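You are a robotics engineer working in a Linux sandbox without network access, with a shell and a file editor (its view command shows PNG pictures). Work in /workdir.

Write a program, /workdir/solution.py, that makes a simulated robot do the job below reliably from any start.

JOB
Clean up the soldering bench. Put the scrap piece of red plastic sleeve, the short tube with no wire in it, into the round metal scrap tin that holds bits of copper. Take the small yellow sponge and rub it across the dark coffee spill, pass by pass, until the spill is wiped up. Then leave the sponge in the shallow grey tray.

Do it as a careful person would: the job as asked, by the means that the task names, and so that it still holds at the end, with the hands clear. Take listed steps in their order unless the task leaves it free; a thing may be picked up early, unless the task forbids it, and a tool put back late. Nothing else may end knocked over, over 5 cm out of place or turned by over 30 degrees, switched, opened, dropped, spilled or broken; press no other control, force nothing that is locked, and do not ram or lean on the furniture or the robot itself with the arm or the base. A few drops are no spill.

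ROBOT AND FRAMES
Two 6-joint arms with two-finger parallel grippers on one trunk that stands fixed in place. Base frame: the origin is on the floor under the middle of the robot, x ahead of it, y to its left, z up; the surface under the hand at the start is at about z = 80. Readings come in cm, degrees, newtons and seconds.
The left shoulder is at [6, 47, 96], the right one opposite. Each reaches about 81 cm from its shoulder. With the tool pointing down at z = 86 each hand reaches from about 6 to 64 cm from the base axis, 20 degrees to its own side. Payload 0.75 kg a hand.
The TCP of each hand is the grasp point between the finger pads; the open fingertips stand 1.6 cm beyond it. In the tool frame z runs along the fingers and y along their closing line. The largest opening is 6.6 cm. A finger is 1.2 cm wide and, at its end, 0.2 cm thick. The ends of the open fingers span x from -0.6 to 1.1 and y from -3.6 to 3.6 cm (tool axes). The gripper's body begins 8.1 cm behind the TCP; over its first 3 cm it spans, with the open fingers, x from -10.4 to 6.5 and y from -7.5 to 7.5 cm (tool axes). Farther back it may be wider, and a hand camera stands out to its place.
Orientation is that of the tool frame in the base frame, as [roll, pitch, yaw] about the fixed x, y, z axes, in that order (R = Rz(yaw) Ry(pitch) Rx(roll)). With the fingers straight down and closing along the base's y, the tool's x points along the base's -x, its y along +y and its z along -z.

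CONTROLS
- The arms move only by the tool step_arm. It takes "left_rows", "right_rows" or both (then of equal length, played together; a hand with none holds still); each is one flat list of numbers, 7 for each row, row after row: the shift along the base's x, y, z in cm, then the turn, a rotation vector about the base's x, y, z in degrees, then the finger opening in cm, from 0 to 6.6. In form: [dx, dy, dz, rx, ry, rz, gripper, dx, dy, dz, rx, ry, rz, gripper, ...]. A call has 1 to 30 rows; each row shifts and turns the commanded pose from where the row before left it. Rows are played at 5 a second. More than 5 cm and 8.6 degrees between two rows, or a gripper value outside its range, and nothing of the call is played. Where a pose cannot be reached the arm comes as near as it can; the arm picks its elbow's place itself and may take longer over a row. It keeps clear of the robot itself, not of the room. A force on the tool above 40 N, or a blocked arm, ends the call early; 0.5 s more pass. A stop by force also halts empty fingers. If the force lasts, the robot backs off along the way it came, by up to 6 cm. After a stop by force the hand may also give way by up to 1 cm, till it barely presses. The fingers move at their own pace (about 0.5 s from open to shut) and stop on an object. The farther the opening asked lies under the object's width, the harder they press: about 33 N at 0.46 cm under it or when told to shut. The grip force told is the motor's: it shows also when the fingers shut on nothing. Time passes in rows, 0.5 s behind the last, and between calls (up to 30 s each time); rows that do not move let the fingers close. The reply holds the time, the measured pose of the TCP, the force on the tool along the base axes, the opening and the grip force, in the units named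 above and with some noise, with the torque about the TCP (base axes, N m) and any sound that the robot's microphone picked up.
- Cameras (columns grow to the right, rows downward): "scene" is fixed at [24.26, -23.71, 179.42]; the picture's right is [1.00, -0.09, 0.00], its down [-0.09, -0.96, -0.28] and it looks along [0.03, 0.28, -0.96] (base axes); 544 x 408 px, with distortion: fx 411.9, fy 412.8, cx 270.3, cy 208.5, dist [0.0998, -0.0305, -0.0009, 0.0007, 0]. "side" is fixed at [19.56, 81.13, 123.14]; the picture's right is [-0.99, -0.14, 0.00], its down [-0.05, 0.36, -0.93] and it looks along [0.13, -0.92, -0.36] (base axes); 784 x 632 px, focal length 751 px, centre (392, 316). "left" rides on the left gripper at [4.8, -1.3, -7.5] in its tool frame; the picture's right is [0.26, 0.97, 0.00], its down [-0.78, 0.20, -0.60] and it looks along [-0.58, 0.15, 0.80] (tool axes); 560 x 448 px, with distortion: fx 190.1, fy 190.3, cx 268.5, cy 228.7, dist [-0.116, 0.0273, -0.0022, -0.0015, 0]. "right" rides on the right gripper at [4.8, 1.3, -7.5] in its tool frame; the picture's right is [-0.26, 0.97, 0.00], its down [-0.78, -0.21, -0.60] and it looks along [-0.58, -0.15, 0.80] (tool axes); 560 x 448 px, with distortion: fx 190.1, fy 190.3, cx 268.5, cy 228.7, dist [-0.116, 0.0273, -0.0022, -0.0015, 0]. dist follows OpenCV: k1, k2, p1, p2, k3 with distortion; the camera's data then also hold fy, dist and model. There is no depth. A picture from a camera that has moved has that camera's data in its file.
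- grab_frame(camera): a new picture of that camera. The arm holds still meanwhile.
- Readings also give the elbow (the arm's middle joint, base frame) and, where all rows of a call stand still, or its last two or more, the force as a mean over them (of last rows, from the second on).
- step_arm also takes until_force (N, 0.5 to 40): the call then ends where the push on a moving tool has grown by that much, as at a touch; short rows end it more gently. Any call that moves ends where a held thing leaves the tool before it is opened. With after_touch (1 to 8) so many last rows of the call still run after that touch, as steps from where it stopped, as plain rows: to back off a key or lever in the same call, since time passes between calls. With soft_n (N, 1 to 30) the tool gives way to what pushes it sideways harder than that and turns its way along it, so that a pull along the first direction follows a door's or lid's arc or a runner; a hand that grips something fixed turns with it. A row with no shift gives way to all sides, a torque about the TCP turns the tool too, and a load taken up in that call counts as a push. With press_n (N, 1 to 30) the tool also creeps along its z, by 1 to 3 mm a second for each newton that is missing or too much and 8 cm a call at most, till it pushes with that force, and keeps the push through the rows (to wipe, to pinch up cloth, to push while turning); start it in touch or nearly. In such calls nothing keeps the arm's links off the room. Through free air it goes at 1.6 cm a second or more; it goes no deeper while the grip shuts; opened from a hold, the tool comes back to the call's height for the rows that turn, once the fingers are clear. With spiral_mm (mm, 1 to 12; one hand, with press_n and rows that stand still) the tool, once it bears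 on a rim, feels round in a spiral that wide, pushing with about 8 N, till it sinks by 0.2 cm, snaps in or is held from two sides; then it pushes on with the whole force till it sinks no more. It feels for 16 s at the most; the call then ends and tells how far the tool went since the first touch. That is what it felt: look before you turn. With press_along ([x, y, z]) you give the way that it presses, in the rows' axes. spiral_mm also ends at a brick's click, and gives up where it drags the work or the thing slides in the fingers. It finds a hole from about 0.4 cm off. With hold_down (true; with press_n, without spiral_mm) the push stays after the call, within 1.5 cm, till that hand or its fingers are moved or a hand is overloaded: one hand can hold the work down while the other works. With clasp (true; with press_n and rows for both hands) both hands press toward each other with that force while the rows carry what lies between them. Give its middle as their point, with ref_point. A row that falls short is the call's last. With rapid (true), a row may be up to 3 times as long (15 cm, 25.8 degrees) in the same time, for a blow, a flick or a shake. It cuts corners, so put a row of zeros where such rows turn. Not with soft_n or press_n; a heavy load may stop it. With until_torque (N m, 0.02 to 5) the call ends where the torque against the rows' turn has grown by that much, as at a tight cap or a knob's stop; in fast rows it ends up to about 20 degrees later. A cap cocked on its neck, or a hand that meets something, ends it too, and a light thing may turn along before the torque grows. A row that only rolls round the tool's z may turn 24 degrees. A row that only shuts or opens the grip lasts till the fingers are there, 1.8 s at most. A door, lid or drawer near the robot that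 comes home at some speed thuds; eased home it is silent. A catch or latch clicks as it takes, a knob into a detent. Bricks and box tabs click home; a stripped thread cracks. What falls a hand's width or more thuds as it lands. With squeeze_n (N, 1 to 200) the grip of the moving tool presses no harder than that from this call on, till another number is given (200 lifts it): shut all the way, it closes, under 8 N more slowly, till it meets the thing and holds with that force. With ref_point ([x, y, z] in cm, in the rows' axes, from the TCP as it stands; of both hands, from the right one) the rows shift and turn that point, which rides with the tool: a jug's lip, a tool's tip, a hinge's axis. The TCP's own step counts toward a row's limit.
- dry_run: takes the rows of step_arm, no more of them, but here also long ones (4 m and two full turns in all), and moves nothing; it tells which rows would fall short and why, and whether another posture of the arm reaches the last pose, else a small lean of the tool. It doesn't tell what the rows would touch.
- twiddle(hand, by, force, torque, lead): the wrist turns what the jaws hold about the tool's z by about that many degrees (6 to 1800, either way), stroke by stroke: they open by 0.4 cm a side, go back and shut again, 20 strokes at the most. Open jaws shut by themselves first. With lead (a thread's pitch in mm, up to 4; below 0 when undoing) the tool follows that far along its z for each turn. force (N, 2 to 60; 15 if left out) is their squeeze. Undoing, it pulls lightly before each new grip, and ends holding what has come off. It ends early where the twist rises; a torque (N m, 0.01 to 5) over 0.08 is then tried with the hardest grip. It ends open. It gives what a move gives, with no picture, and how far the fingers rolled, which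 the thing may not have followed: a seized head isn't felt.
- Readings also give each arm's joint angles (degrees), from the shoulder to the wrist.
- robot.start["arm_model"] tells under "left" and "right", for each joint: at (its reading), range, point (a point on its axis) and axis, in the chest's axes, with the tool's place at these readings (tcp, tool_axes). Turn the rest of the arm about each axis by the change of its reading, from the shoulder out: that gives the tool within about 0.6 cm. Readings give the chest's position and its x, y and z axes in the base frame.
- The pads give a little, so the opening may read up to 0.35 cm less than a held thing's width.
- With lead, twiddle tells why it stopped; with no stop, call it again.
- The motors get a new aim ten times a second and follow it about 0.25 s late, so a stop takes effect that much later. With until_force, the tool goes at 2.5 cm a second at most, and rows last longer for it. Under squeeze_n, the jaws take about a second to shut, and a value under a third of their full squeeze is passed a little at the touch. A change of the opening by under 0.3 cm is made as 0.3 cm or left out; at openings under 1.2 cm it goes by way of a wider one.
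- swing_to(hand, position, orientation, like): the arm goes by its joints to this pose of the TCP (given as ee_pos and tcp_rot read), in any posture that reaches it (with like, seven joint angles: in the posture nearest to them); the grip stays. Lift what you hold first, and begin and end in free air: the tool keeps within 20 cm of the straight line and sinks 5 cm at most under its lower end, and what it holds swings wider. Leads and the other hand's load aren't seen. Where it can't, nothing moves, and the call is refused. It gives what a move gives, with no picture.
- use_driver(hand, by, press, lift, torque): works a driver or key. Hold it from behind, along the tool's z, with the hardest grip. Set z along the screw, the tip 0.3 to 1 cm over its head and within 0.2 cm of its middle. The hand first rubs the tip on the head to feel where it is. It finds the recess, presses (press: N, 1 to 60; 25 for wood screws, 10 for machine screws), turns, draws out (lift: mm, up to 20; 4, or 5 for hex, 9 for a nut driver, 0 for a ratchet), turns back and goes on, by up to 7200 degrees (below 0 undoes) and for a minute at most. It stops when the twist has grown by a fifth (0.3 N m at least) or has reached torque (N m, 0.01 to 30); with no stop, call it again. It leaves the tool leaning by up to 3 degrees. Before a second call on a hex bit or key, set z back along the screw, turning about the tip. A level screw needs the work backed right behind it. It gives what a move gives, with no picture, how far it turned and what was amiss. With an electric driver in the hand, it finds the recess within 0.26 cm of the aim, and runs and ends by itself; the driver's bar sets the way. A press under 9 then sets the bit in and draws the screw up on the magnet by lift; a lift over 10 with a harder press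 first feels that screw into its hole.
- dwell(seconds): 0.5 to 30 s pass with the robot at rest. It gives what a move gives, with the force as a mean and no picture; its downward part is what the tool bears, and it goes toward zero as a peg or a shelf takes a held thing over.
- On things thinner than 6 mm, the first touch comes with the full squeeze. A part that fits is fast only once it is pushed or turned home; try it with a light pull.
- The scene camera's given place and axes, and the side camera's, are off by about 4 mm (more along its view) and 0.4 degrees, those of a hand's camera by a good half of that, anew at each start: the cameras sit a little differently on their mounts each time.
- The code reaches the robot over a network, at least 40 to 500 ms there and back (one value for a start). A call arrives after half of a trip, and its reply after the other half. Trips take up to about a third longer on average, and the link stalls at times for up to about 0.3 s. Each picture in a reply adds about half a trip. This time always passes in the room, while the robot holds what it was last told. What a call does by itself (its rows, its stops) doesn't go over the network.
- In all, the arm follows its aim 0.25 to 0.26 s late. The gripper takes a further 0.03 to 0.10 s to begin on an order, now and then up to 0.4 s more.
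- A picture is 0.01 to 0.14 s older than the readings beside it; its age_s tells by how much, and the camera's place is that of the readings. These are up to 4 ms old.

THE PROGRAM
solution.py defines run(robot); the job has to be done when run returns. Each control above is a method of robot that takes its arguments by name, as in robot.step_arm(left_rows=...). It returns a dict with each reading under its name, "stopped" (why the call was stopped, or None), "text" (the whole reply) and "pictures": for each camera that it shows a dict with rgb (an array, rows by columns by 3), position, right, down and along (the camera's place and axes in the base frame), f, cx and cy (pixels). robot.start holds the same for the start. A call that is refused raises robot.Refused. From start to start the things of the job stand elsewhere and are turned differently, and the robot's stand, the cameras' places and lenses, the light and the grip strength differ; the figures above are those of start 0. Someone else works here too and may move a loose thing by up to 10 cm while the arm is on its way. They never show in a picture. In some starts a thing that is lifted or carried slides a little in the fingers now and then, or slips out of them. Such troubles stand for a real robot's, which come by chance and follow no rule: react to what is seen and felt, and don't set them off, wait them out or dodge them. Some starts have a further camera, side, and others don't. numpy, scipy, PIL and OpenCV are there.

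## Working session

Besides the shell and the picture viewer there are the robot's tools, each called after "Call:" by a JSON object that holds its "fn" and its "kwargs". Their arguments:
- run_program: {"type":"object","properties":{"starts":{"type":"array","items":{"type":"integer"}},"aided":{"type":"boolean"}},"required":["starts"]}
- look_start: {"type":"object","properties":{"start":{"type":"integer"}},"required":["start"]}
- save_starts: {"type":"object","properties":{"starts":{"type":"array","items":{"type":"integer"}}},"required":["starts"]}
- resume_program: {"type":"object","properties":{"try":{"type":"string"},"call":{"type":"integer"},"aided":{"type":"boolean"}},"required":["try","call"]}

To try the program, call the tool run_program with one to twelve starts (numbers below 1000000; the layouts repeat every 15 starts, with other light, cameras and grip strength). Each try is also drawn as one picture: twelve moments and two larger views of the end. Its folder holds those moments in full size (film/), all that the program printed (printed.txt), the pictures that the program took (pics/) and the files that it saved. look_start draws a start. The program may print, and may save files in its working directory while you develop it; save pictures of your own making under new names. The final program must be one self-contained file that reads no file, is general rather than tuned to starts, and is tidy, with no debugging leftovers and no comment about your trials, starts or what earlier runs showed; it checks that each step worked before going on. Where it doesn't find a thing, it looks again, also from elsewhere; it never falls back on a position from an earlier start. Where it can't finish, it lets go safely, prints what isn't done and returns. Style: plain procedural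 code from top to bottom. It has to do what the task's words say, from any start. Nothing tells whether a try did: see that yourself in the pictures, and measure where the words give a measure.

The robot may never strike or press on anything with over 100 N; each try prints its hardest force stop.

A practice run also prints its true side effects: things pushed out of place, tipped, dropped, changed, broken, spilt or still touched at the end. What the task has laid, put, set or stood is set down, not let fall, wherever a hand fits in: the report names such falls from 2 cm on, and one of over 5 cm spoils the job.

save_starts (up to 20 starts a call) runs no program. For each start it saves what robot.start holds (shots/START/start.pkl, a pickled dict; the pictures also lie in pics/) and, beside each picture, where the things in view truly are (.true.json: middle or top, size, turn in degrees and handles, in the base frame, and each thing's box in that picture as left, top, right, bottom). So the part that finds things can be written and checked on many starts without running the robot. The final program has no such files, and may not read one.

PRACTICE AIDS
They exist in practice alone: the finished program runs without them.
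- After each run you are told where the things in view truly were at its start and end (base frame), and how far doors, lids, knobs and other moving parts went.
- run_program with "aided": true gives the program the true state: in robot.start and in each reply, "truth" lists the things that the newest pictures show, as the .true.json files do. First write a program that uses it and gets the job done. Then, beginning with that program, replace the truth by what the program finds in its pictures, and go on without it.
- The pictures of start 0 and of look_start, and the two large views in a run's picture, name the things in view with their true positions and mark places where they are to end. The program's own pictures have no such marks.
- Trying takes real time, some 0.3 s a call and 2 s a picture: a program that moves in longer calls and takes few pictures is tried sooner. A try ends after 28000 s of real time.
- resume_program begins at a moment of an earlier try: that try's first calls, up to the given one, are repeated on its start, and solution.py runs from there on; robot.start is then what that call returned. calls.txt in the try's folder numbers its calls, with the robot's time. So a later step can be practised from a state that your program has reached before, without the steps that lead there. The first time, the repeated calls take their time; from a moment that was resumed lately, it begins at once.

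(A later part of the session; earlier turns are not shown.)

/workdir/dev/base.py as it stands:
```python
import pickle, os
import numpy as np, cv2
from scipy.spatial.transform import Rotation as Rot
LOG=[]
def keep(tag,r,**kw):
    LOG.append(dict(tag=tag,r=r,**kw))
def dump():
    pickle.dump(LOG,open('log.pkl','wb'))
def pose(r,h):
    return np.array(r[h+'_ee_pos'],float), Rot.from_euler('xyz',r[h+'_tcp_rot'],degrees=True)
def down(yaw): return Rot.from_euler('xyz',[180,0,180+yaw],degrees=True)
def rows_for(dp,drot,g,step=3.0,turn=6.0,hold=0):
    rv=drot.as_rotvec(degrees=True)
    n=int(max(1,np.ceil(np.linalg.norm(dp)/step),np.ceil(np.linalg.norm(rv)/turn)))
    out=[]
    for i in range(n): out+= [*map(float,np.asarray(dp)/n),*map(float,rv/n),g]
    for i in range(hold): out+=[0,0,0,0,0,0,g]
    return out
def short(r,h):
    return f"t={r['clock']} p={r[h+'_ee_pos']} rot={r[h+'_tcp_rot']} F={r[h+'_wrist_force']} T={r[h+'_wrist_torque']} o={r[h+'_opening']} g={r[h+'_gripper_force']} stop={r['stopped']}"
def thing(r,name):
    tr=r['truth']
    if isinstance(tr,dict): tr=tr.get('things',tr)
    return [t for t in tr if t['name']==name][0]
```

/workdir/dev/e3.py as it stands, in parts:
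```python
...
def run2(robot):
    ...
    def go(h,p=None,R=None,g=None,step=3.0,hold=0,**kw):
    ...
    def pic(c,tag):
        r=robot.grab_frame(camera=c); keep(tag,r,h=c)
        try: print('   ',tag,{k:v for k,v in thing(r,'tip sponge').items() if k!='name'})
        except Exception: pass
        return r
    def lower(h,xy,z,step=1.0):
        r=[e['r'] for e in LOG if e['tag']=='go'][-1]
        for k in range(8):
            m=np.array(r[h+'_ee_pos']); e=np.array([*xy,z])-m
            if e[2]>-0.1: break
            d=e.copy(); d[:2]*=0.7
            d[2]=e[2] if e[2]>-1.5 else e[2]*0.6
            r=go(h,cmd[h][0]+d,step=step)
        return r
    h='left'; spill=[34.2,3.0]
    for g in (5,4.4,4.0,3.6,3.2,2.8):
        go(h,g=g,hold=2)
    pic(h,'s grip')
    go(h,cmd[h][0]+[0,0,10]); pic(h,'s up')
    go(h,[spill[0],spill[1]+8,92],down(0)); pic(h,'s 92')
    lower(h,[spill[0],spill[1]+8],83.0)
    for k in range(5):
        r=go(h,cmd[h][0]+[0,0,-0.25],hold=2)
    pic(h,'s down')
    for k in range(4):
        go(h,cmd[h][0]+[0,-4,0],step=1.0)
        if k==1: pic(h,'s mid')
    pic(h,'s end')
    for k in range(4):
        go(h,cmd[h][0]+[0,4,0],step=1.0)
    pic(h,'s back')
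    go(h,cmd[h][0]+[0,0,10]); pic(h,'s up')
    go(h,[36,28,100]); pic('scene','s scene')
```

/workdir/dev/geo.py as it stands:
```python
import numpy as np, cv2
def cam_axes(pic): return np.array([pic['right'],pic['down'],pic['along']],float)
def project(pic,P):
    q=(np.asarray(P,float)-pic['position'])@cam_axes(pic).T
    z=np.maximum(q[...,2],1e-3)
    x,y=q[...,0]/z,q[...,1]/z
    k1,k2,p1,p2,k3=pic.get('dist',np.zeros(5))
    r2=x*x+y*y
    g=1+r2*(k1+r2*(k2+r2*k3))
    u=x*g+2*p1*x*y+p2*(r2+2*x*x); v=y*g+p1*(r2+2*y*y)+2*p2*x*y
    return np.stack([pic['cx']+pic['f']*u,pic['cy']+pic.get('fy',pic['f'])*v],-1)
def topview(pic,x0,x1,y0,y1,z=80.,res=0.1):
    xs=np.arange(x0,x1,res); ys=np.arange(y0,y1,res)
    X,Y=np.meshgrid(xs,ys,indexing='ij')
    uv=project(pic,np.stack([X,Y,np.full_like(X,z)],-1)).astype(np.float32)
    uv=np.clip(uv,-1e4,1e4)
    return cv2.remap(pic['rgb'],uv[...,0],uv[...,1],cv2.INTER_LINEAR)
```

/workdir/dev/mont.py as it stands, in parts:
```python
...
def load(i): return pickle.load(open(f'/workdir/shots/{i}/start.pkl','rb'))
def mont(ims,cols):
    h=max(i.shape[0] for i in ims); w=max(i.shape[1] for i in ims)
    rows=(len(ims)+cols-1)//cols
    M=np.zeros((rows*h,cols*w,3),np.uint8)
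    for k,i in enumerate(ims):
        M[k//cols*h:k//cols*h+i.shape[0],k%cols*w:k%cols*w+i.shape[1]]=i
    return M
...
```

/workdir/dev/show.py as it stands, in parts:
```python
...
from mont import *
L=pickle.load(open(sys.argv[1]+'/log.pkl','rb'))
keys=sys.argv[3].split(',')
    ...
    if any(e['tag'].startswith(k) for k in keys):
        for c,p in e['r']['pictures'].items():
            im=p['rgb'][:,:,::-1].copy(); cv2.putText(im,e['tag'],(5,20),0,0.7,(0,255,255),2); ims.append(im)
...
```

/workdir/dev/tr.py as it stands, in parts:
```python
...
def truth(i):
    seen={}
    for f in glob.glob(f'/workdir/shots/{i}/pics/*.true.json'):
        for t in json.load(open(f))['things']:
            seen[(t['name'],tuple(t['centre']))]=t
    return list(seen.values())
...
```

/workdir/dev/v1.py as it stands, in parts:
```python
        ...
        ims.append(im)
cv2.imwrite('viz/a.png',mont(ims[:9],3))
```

View /workdir/viz/b.png

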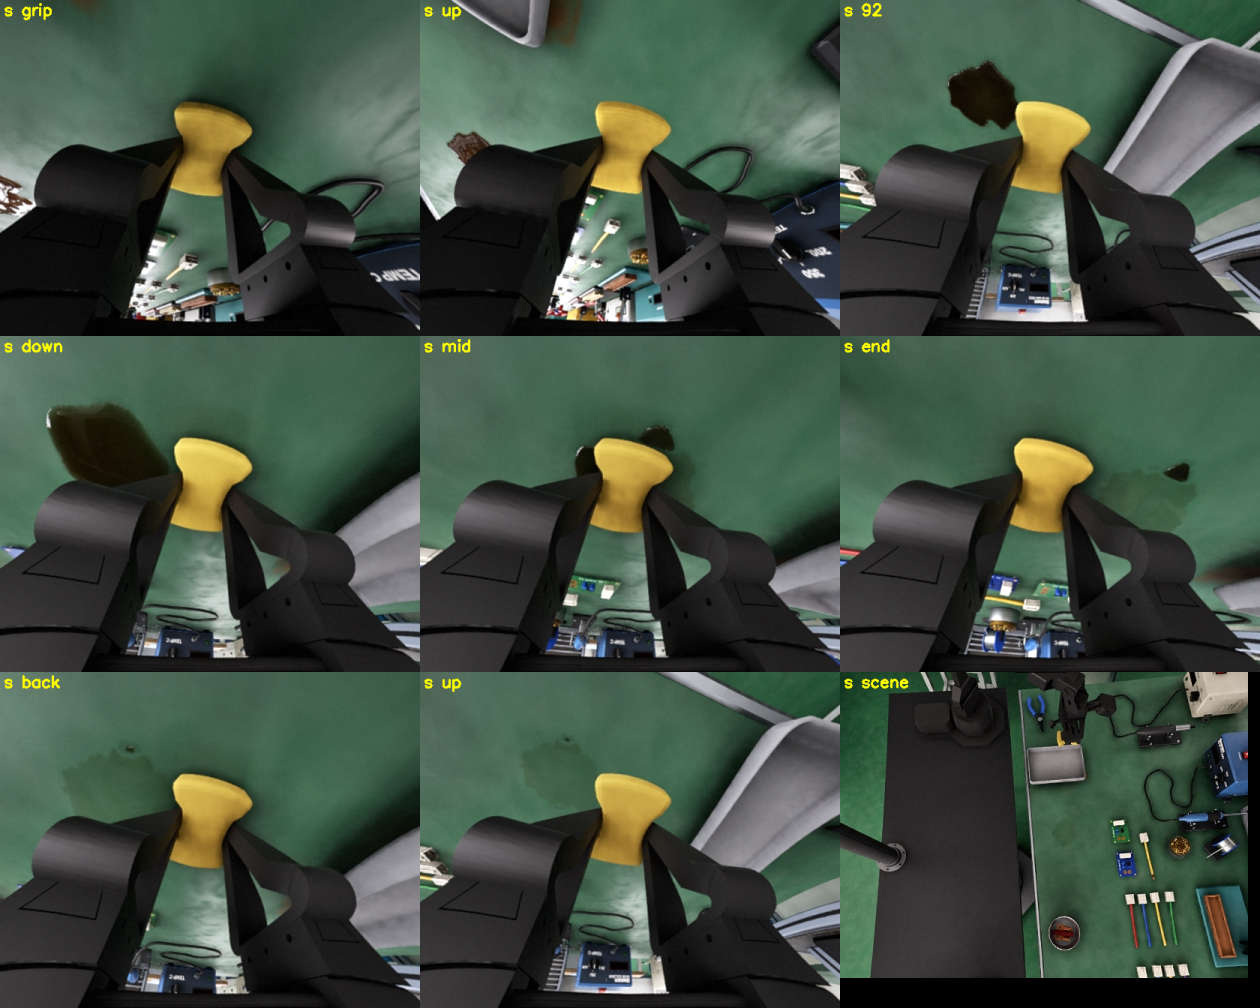

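```bash
cd /workdir; python3 - <<'E'
s=open('dev/e3.py').read()
i=s.index("    h='left'; spill")
s=s[:i]+'''    h='left'; spill=[34.2,3.0]
    go(h,cmd[h][0]+[0,0,3]); go(h,cmd[h][0]+[0,0,-1.5],step=1); go(h,cmd[h][0]+[0,0,-1.05],step=1)
    go(h,g=2.6,hold=4)
    pic(h,'x grip')
    go(h,cmd[h][0]+[0,0,10]); pic(h,'x up')
    def view(k):
        go(h,[spill[0]+4,spill[1]+8,92],down(0)); pic(h,'s %d'%k)
    view(0)
    for k in range(1,7):
        lower(h,[spill[0],spill[1]+8],83.0)
        go(h,cmd[h][0]+[0,0,-1.1],hold=2,step=.5)
        x=[0,0,-2,2,0,-2,2][k]
        go(h,cmd[h][0]+[x,0,0],step=1.0)
        go(h,cmd[h][0]+[0,-16,0],step=1.0)
        go(h,cmd[h][0]+[0,16,0],step=1.0)
        go(h,cmd[h][0]+[0,0,8])
        view(k)
    robot.dwell(seconds=30); pic(h,'s dwell')
    go(h,[36,28,100]); pic('scene','x scene')
'''
open('dev/e4.py','w').write(s)
E
cat dev/base.py dev/geo.py dev/e4.py > solution.py
```

```text
(no output)
```

Call:
{"fn": "resume_program", "kwargs": {"try": "004_start0", "call": 60, "aided": true}}

```text
start 0: the program ran to its end; ended at 237 s after 81 calls; force stops 0; side effects: tip sponge is still touched; picture: runs/006_start0/film.png
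truly, at the start (base frame, cm): insulating sleeve middle [43.6, -22.6, 80.7], turned -60.0 degrees; scrap tin middle [29.9, -26.8, 82.5], turned 165.0 degrees; tip sponge middle [52.0, 19.0, 80.9]; cooling tray middle [33.0, 28.0, 83.0], turned 0.0 degrees; insulating tape roll middle [31.0, 29.0, 80.9], turned -147.0 degrees; copper cable lug middle [30.1, -25.6, 80.9], turned 165.0 degrees; copper cable lug middle [29.5, -28.0, 80.9], turned 165.0 degrees; circuit board middle [52.1, -8.0, 80.7], turned -90.0 degrees; unstripped lead middle [51.2, -25.0, 80.8], turned -92.0 degrees; circuit board middle [51.9, 3.1, 80.7], turned -89.0 degrees; unstripped lead middle [54.9, -25.2, 80.8], turned -90.0 degrees; stripped lead middle [59.5, -6.0, 80.8], turned -87.0 degrees; unstripped lead middle [59.0, -25.1, 80.8], turned -89.0 degrees; sample bench second drawer middle [35.2, -18.3, 66.6], slid to 0.0 (shut 0.0, open 32.0); sample bench first drawer middle [35.2, 31.2, 66.6], slid to 0.0 (shut 0.0, open 32.0); unstripped lead middle [62.9, -25.1, 80.8], turned -94.0 degrees
truly, at the end (base frame, cm): insulating sleeve middle [29.8, -27.0, 81.5], turned -13.0 degrees; scrap tin middle [29.9, -26.8, 82.5], turned 166.0 degrees; tip sponge middle [36.1, 27.6, 97.8]; cooling tray middle [33.0, 28.0, 83.0], turned 0.0 degrees; insulating tape roll middle [31.0, 29.0, 80.9], turned -147.0 degrees; long-nose pliers middle [28.8, 50.3, 80.7], turned -82.0 degrees; sample bench first drawer middle [35.2, 31.2, 66.6], slid to 0.0 (shut 0.0, open 32.0); circuit board middle [51.9, 3.1, 80.7], turned -89.0 degrees; copper cable lug middle [29.3, -28.3, 80.9], turned 165.0 degrees; hot air wand middle [72.0, 36.0, 85.6], turned 0.0 degrees; hot air wand cord middle [64.4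, 46.9, 81.0]; copper cable lug middle [30.2, -25.6, 80.9], turned 165.0 degrees; terminated lead middle [51.0, -45.1, 80.8], turned -90.0 degrees; ribbon jumper middle [50.8, -64.9, 80.4], turned -91.0 degrees; soldering iron cord middle [70.8, 15.1, 81.0]; terminated lead middle [55.2, -45.0, 80.8], turned -92.0 degrees
truly, parts that move: sample bench second drawer slides from 0 (shut) to 320 (open) mm: 0 at the start, 0 to 0 on the way, 0 at the end; sample bench first drawer slides from 0 (shut) to 320 (open) mm: 0 at the start, 0 to 0 on the way, 0 at the end; soldering station temp dial turns from 0 (shut) to 140 (open) degrees: 70 at the start, 70 to 70 on the way, 70 at the end
, 87.67] rot=[178.4, -1.0, -179.8] F=[0.9, 0.2, -9.2] T=[-0.37, -0.17, 0.03] o=2.56 g=2.8 stop=None
left cmd [38.2 11.  92. ] t=183.6 p=[38.03, 11.42, 92.15] rot=[-179.8, 0.3, -179.9] F=[-12.1, 13.7, -1.6] T=[-0.27, -0.25, 0.05] o=2.55 g=2.5 stop=None
    s 5 {'centre': [37.8, 11.0, 90.3], 'corners': [[40.4, 8.8, 89.9], [40.4, 13.2, 90.3], [35.0, 13.1, 90.4], [35.1, 8.9, 90.4]], 'top_z': 91.4}
left cmd [35.52 10.71 86.51] t=186.1 p=[35.73, 11.02, 87.22] rot=[-179.6, 0.5, -180.0] F=[2.5, -1.5, 5.6] T=[0.33, 0.33, -0.02] o=2.55 g=2.8 stop=None
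left cmd [34.45 10.69 83.98] t=187.4 p=[34.57, 11.02, 84.78] rot=[-179.6, 0.4, -179.9] F=[2.2, -1.0, 6.3] T=[0.31, 0.31, -0.05] o=2.55 g=3.3 stop=None
left cmd [34.19 10.68 82.91] t=188.6 p=[34.37, 10.98, 83.64] rot=[-179.6, 0.4, -179.9] F=[4.2, -2.3, 6.2] T=[0.32, 0.32, 0.02] o=2.55 g=2.8 stop=None
left cmd [34.07 10.69 82.27] t=189.6 p=[34.22, 10.93, 83.03] rot=[-179.6, 0.5, -179.9] F=[2.5, -2.2, 5.8] T=[0.3, 0.35, 0.03] o=2.55 g=2.3 stop=None
left cmd [34.07 10.69 81.17] t=191.3 p=[34.21, 10.91, 82.15] rot=[-179.4, 0.6, -179.9] F=[2.3, -2.0, 7.8] T=[0.32, 0.3, 0.01] o=2.56 g=3.9 stop=None
left cmd [36.07 10.69 81.17] t=192.4 p=[35.61, 10.81, 81.88] rot=[-179.6, 0.5, 180.0] F=[-11.7, 12.0, 4.2] T=[-0.25, -0.32, -0.01] o=2.56 g=3.5 stop=None
left cmd [36.07 -5.31 81.17] t=196.5 p=[36.57, -4.77, 81.93] rot=[-179.7, 0.6, -179.8] F=[-12.7, 24.6, 4.2] T=[-0.38, -0.16, -0.04] o=2.58 g=4.0 stop=None
left cmd [36.07 10.69 81.17] t=200.5 p=[35.61, 9.9, 81.73] rot=[-178.9, 0.4, 179.8] F=[7.5, -21.1, 7.0] T=[0.28, 0.23, 0.04] o=2.49 g=0.5 stop=None
left cmd [36.07 10.69 89.17] t=201.8 p=[35.76, 11.15, 87.5] rot=[178.5, -1.2, -179.9] F=[-0.1, -1.0, -8.5] T=[-0.37, -0.2, 0.03] o=2.56 g=3.4 stop=None
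left cmd [38.2 11.  92. ] t=202.9 p=[37.97, 11.44, 90.54] rot=[178.8, -1.1, -179.9] F=[-1.7, 2.2, -7.9] T=[-0.35, -0.24, 0.02] o=2.55 g=2.5 stop=None
    s 6 {'centre': [37.7, 11.1, 88.8], 'corners': [[40.3, 9.0, 88.2], [40.3, 13.3, 88.8], [34.9, 13.2, 88.9], [35.0, 8.9, 88.8]], 'top_z': 89.8}
    s dwell {'centre': [38.0, 11.1, 89.5], 'corners': [[40.6, 8.9, 88.9], [40.6, 13.3, 89.5], [35.2, 13.1, 89.6], [35.3, 8.9, 89.5]], 'top_z': 90.5}
left cmd [ 36.  28. 100.] t=236.4 p=[36.41, 27.75, 99.64] rot=[179.7, -0.5, -180.0] F=[13.0, -8.4, 0.5] T=[-0.19, -0.42, 0.0] o=2.55 g=2.6 stop=None
    x scene {'centre': [36.1, 27.6, 97.8], 'corners': [[38.8, 25.4, 97.3], [38.8, 29.7, 97.8], [33.4, 29.6, 98.0], [33.5, 25.4, 97.9]], 'top_z': 98.9}
```

```bash
cd /workdir; cut -c1-180 runs/006_start0/printed.txt | head -8;  grep -E "cmd \[3.\... +-5" runs/006_start0/printed.txt | cut -c1-150; cat > dev/v2.py <<'E'
import sys,pickle; sys.path.insert(0,'dev')
from geo import *; from mont import *
L=pickle.load(open(sys.argv[1]+'/log.pkl','rb'))
ims=[];ims2=[]
for e in L:
    if e['tag'].startswith('s ') or 'scene' in e['tag']:
      for c,p in e['r']['pictures'].items():
        im=topview(p,26,43,-5,12,res=0.1)
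        f=cv2.GaussianBlur(im.astype(np.float32),(0,0),1)
        bg=np.median(f.reshape(-1,3),0)
        ims2.append(np.clip(128+(f-bg)*6,0,255).astype(np.uint8)[:,:,::-1])
        print(e['tag'],f[70:95,70:95].mean((0,1)).round(1),bg.round(1))
        im=im[:,:,::-1].copy(); cv2.putText(im,e['tag'],(5,15),0,0.5,(0,255,255),1)
        ims.append(im)
cv2.imwrite('viz/a.png',mont(ims+ims2,len(ims)))
E
python3 dev/v2.py runs/006_start0
```

```text
left cmd [52.01 18.73 84.54] t=76.8 p=[51.6, 19.19, 83.06] rot=[-177.4, -0.8, 102.3] F=[-5.1, 3.3, -4.8] T=[-0.17, -0.38, 0.01] o=6.59 g=0.1 stop=None
left cmd [52.01 18.73 83.04] t=78.0 p=[51.96, 18.95, 83.08] rot=[-178.3, 0.0, 102.3] F=[6.2, -3.1, 2.1] T=[0.31, 0.38, -0.03] o=6.59 g=0.1 stop=None
left cmd [52.01 18.73 81.99] t=79.1 p=[52.01, 18.93, 82.57] rot=[-178.8, 0.5, 102.3] F=[3.3, -1.3, 5.7] T=[0.34, 0.35, -0.03] o=6.59 g=0.0 stop=None
left cmd [52.01 18.73 81.99] t=81.2 p=[51.97, 18.91, 82.48] rot=[-178.8, 0.5, 102.3] F=[-3.9, 2.3, 4.5] T=[0.23, 0.25, -0.05] o=2.56 g=3.1 stop=None
    x grip {'centre': [51.9, 19.0, 80.9], 'corners': [[54.6, 16.8, 80.9], [53.4, 22.0, 81.1], [49.2, 21.1, 80.8], [50.4, 15.9, 81.1]], 'top_z': 81.8}
left cmd [52.01 18.73 91.99] t=83.2 p=[51.7, 19.08, 89.69] rot=[-176.7, -1.4, 102.1] F=[0.8, -1.0, -7.5] T=[-0.27, -0.38, -0.06] o=2.55 g=2.0 stop=None
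    x up {'centre': [51.6, 19.1, 87.8], 'corners': [[54.3, 16.9, 87.6], [53.2, 22.1, 87.3], [48.9, 21.3, 88.0], [50.0, 16.1, 87.3]], 'top_z': 88.9}
left cmd [38.2 11.  92. ] t=86.9 p=[38.26, 11.36, 90.68] rot=[178.7, -1.3, 180.0] F=[15.8, -15.8, -0.7] T=[0.29, 0.36, 0.01] o=2.55 g=2.1 stop=None
left cmd [34.13 -5.31 81.23] t=99.9 p=[34.62, -4.8, 82.01] rot=[-179.6, 0.8, -179.7] F=[-12.2, 26.9, 5.8] T=[-0.31, -0.09, -0.04] o=2.58 g=3.8 stop=No
left cmd [32.17 -5.22 81.1 ] t=119.3 p=[32.67, -4.45, 81.78] rot=[-179.9, 0.9, -179.8] F=[-10.8, 28.7, 7.6] T=[-0.21, -0.18, -0.08] o=2.6 g=4.4 stop=N
left cmd [36.12 -5.26 81.04] t=138.7 p=[36.76, -4.59, 81.77] rot=[-179.9, 0.8, -179.7] F=[-11.2, 24.7, 7.1] T=[-0.18, -0.16, -0.08] o=2.6 g=4.3 stop=N
left cmd [34.13 -5.27 81.1 ] t=157.7 p=[34.68, -4.73, 81.94] rot=[-179.6, 0.8, -179.8] F=[-11.9, 27.4, 7.4] T=[-0.31, -0.11, -0.03] o=2.58 g=3.7 stop=
left cmd [32.06 -5.23 81.15] t=177.0 p=[32.46, -4.69, 81.8] rot=[-179.8, 0.7, -179.9] F=[-11.3, 26.0, 3.8] T=[-0.34, -0.25, -0.06] o=2.58 g=3.9 stop=N
left cmd [36.07 -5.31 81.17] t=196.5 p=[36.57, -4.77, 81.93] rot=[-179.7, 0.6, -179.8] F=[-12.7, 24.6, 4.2] T=[-0.38, -0.16, -0.04] o=2.58 g=4.0 stop=
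s 0 [30.  23.   8.4] [ 71.5 107.7  80.8]
s 1 [62.5 89.1 65.6] [64.3 97.2 73. ]
s 2 [65.8 96.8 76.1] [64.3 95.9 74.3]
s 3 [ 68.7 100.8  79.9] [66.3 98.9 77.1]
s 4 [67.5 99.6 78.8] [65.6 97.9 76.1]
s 5 [62.  91.5 72.4] [59.7 89.7 69.6]
s 6 [62.  91.3 72.3] [59.5 89.4 69.4]
s dwell [ 71.7 104.6  83.2] [ 68.6 102.3  79.7]
x scene [63.5 95.3 70.2] [62.2 93.9 68.9]
```

View /workdir/viz/a.png

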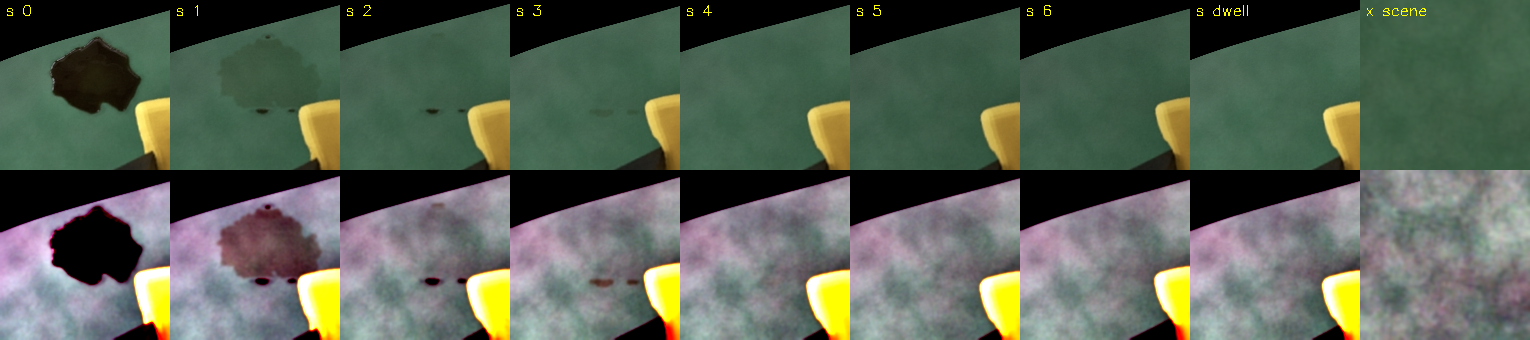

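Call:
{"fn": "save_starts", "kwargs": {"starts": [20,21,22,23,24,25,26,27,28,29,30,31,32,33,34,35,36,37,38,39]}}

```text
shots/20: start.pkl, pics/000_scene.true.json, pics/000_right.true.json, pics/000_left.true.json, pics/000_side.true.json
shots/21: start.pkl, pics/000_scene.true.json, pics/000_right.true.json, pics/000_left.true.json, pics/000_side.true.json
shots/22: start.pkl, pics/000_scene.true.json, pics/000_right.true.json, pics/000_left.true.json, pics/000_side.true.json
shots/23: start.pkl, pics/000_scene.true.json, pics/000_right.true.json, pics/000_left.true.json, pics/000_side.true.json
shots/24: start.pkl, pics/000_scene.true.json, pics/000_right.true.json, pics/000_left.true.json, pics/000_side.true.json
shots/25: start.pkl, pics/000_scene.true.json, pics/000_right.true.json, pics/000_left.true.json, pics/000_side.true.json
shots/26: start.pkl, pics/000_scene.true.json, pics/000_right.true.json, pics/000_left.true.json, pics/000_side.true.json
shots/27: start.pkl, pics/000_scene.true.json, pics/000_right.true.json, pics/000_left.true.json, pics/000_side.true.json
shots/28: start.pkl, pics/000_scene.true.json, pics/000_right.true.json, pics/000_left.true.json, pics/000_side.true.json
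shots/29: start.pkl, pics/000_scene.true.json, pics/000_right.true.json, pics/000_left.true.json, pics/000_side.true.json
shots/30: start.pkl, pics/000_scene.true.json, pics/000_right.true.json, pics/000_left.true.json, pics/000_side.true.json
shots/31: start.pkl, pics/000_scene.true.json, pics/000_right.true.json, pics/000_left.true.json, pics/000_side.true.json
shots/32: start.pkl, pics/000_scene.true.json, pics/000_right.true.json, pics/000_left.true.json, pics/000_side.true.json
shots/33: start.pkl, pics/000_scene.true.json, pics/000_right.true.json, pics/000_left.true.json, pics/000_side.true.json
shots/34: start.pkl, pics/000_scene.true.json, pics/000_right.true.json, pics/000_left.true.json, pics/000_side.true.json
shots/35: start.pkl, pics/000_scene.true.json, pics/000_right.true.json, pics/000_left.true.json, pics/000_side.true.json
shots/36: start.pkl, pics/000_scene.true.json, pics/000_right.true.json, pics/000_left.true.json, pics/000_side.true.json
shots/37: start.pkl, pics/000_scene.true.json, pics/000_right.true.json, pics/000_left.true.json, pics/000_side.true.json
shots/38: start.pkl, pics/000_scene.true.json, pics/000_right.true.json, pics/000_left.true.json, pics/000_side.true.json
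shots/39: start.pkl, pics/000_scene.true.json, pics/000_right.true.json, pics/000_left.true.json, pics/000_side.true.json
```

Call:
{"fn": "save_starts", "kwargs": {"starts": [40,41,42,43,44,45,46,47,48,49,50,51,52,53,54,55,56,57,58,59]}}

```text
shots/40: start.pkl, pics/000_scene.true.json, pics/000_right.true.json, pics/000_left.true.json, pics/000_side.true.json
shots/41: start.pkl, pics/000_scene.true.json, pics/000_right.true.json, pics/000_left.true.json, pics/000_side.true.json
shots/42: start.pkl, pics/000_scene.true.json, pics/000_right.true.json, pics/000_left.true.json, pics/000_side.true.json
shots/43: start.pkl, pics/000_scene.true.json, pics/000_right.true.json, pics/000_left.true.json, pics/000_side.true.json
shots/44: start.pkl, pics/000_scene.true.json, pics/000_right.true.json, pics/000_left.true.json, pics/000_side.true.json
shots/45: start.pkl, pics/000_scene.true.json, pics/000_right.true.json, pics/000_left.true.json, pics/000_side.true.json
shots/46: start.pkl, pics/000_scene.true.json, pics/000_right.true.json, pics/000_left.true.json, pics/000_side.true.json
shots/47: start.pkl, pics/000_scene.true.json, pics/000_right.true.json, pics/000_left.true.json, pics/000_side.true.json
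shots/48: start.pkl, pics/000_scene.true.json, pics/000_right.true.json, pics/000_left.true.json, pics/000_side.true.json
shots/49: start.pkl, pics/000_scene.true.json, pics/000_right.true.json, pics/000_left.true.json, pics/000_side.true.json
shots/50: start.pkl, pics/000_scene.true.json, pics/000_right.true.json, pics/000_left.true.json, pics/000_side.true.json
shots/51: start.pkl, pics/000_scene.true.json, pics/000_right.true.json, pics/000_left.true.json, pics/000_side.true.json
shots/52: start.pkl, pics/000_scene.true.json, pics/000_right.true.json, pics/000_left.true.json, pics/000_side.true.json
shots/53: start.pkl, pics/000_scene.true.json, pics/000_right.true.json, pics/000_left.true.json, pics/000_side.true.json
shots/54: start.pkl, pics/000_scene.true.json, pics/000_right.true.json, pics/000_left.true.json, pics/000_side.true.json
shots/55: start.pkl, pics/000_scene.true.json, pics/000_right.true.json, pics/000_left.true.json, pics/000_side.true.json
shots/56: start.pkl, pics/000_scene.true.json, pics/000_right.true.json, pics/000_left.true.json, pics/000_side.true.json
shots/57: start.pkl, pics/000_scene.true.json, pics/000_right.true.json, pics/000_left.true.json, pics/000_side.true.json
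shots/58: start.pkl, pics/000_scene.true.json, pics/000_right.true.json, pics/000_left.true.json, pics/000_side.true.json
shots/59: start.pkl, pics/000_scene.true.json, pics/000_right.true.json, pics/000_left.true.json, pics/000_side.true.json
```

```bash
cd /workdir; cat > dev/stats.py <<'E'
import sys; sys.path.insert(0,'dev')
from geo import *; from mont import *; from tr import truth
import colorsys
rows={}
def hsv(c):
    h,s,v=colorsys.rgb_to_hsv(*(np.array(c)/255)); return [(h*360+60)%360-60,s,v*255]
for i in range(60):
    s=load(i); T={t['name']:t for t in truth(i)}
    for cam in ('scene','right','left'):
        p=s['pictures'][cam]
        def patch(c,z,r): return topview(p,c[0]-r,c[0]+r,c[1]-r,c[1]+r,z).reshape(-1,3).astype(float)
        def add(k,c): rows.setdefault((k,'scene' if cam=='scene' else 'hand'),[]).append(hsv(c))
        a=patch([38,0],80,16); g=a[(a[:,1]>a[:,0]*1.12)&(a[:,1]>a[:,2]*1.03)&(a[:,1]>30)]
        add('bench',np.median(g,0))
        a=patch(T['insulating sleeve']['centre'],80.7,4); m=(a[:,0]>2*a[:,1])&(a[:,0]>60)
        if m.sum()>300: add('sleeve',np.median(a[m],0))
        a=patch(T['tip sponge']['centre'],81.5,4); m=(a[:,0]>1.4*a[:,2])&(a[:,0]>90)
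        if m.sum()>1000: add('sponge',np.median(a[m],0))
        a=patch(T['scrap tin']['centre'],81,3); m=(a[:,0]>1.4*a[:,1])&(a[:,0]>40)
        if m.sum()>200: add('copper',np.median(a[m],0))
        c=np.array(T['tip sponge']['centre'][:2])+[-18,-16]
        a=patch(c,80,1.2); m=np.median(a,0)
        if m[0]>1.2*m[2] and m[0]>5: add('spill',m)
        a=patch(T['cooling tray']['centre'],82.2,3); m=np.median(a,0)
        if m.min()>70 and cam!='right': add('tray',m)
for k in sorted(rows):
    a=np.array(rows[k]); print(k,len(a),'H',np.percentile(a[:,0],[0,10,50,90,100]).round(0),'S',np.percentile(a[:,1],[0,10,50,90,100]).round(2),'V',np.percentile(a[:,2],[0,10,50,90,100]).round(0))
print([i for i in range(60) if 'side' not in load(i)['pictures']])
E
python3 dev/stats.py
```

```text
('bench', 'hand') 120 H [122. 135. 141. 146. 151.] S [0.29 0.33 0.37 0.4  0.43] V [ 70.  78.  90. 117. 131.]
('bench', 'scene') 60 H [130. 136. 141. 145. 153.] S [0.31 0.34 0.36 0.39 0.46] V [ 75.  81.  90. 103. 109.]
('copper', 'hand') 78 H [16. 17. 19. 20. 22.] S [0.57 0.65 0.7  0.75 0.82] V [ 50.  56.  74.  98. 124.]
('copper', 'scene') 59 H [16. 17. 19. 20. 21.] S [0.51 0.56 0.61 0.65 0.67] V [ 61.  75.  92. 119. 133.]
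('sleeve', 'hand') 108 H [0. 1. 2. 3. 4.] S [0.65 0.72 0.78 0.83 0.89] V [ 94. 123. 150. 175. 190.]
('sleeve', 'scene') 60 H [0. 1. 2. 3. 3.] S [0.66 0.71 0.76 0.79 0.82] V [117. 126. 148. 175. 191.]
('spill', 'hand') 114 H [33. 37. 45. 51. 76.] S [0.48 0.67 0.75 0.81 0.85] V [ 7. 11. 15. 22. 29.]
('spill', 'scene') 57 H [33. 40. 44. 50. 66.] S [0.17 0.45 0.73 0.81 0.82] V [11. 14. 18. 26. 35.]
('sponge', 'hand') 58 H [46. 48. 50. 53. 54.] S [0.49 0.52 0.55 0.6  0.64] V [187. 206. 224. 246. 254.]
('sponge', 'scene') 60 H [45. 47. 49. 52. 57.] S [0.51 0.55 0.6  0.62 0.63] V [182. 208. 221. 240. 254.]
('tray', 'hand') 59 H [-60. -10. 224. 270. 280.] S [0.01 0.02 0.04 0.08 0.12] V [ 86. 106. 135. 165. 193.]
('tray', 'scene') 58 H [-60. -37. 220. 277. 285.] S [0.   0.02 0.04 0.07 0.16] V [ 90. 109. 123. 141. 159.]
[]
```

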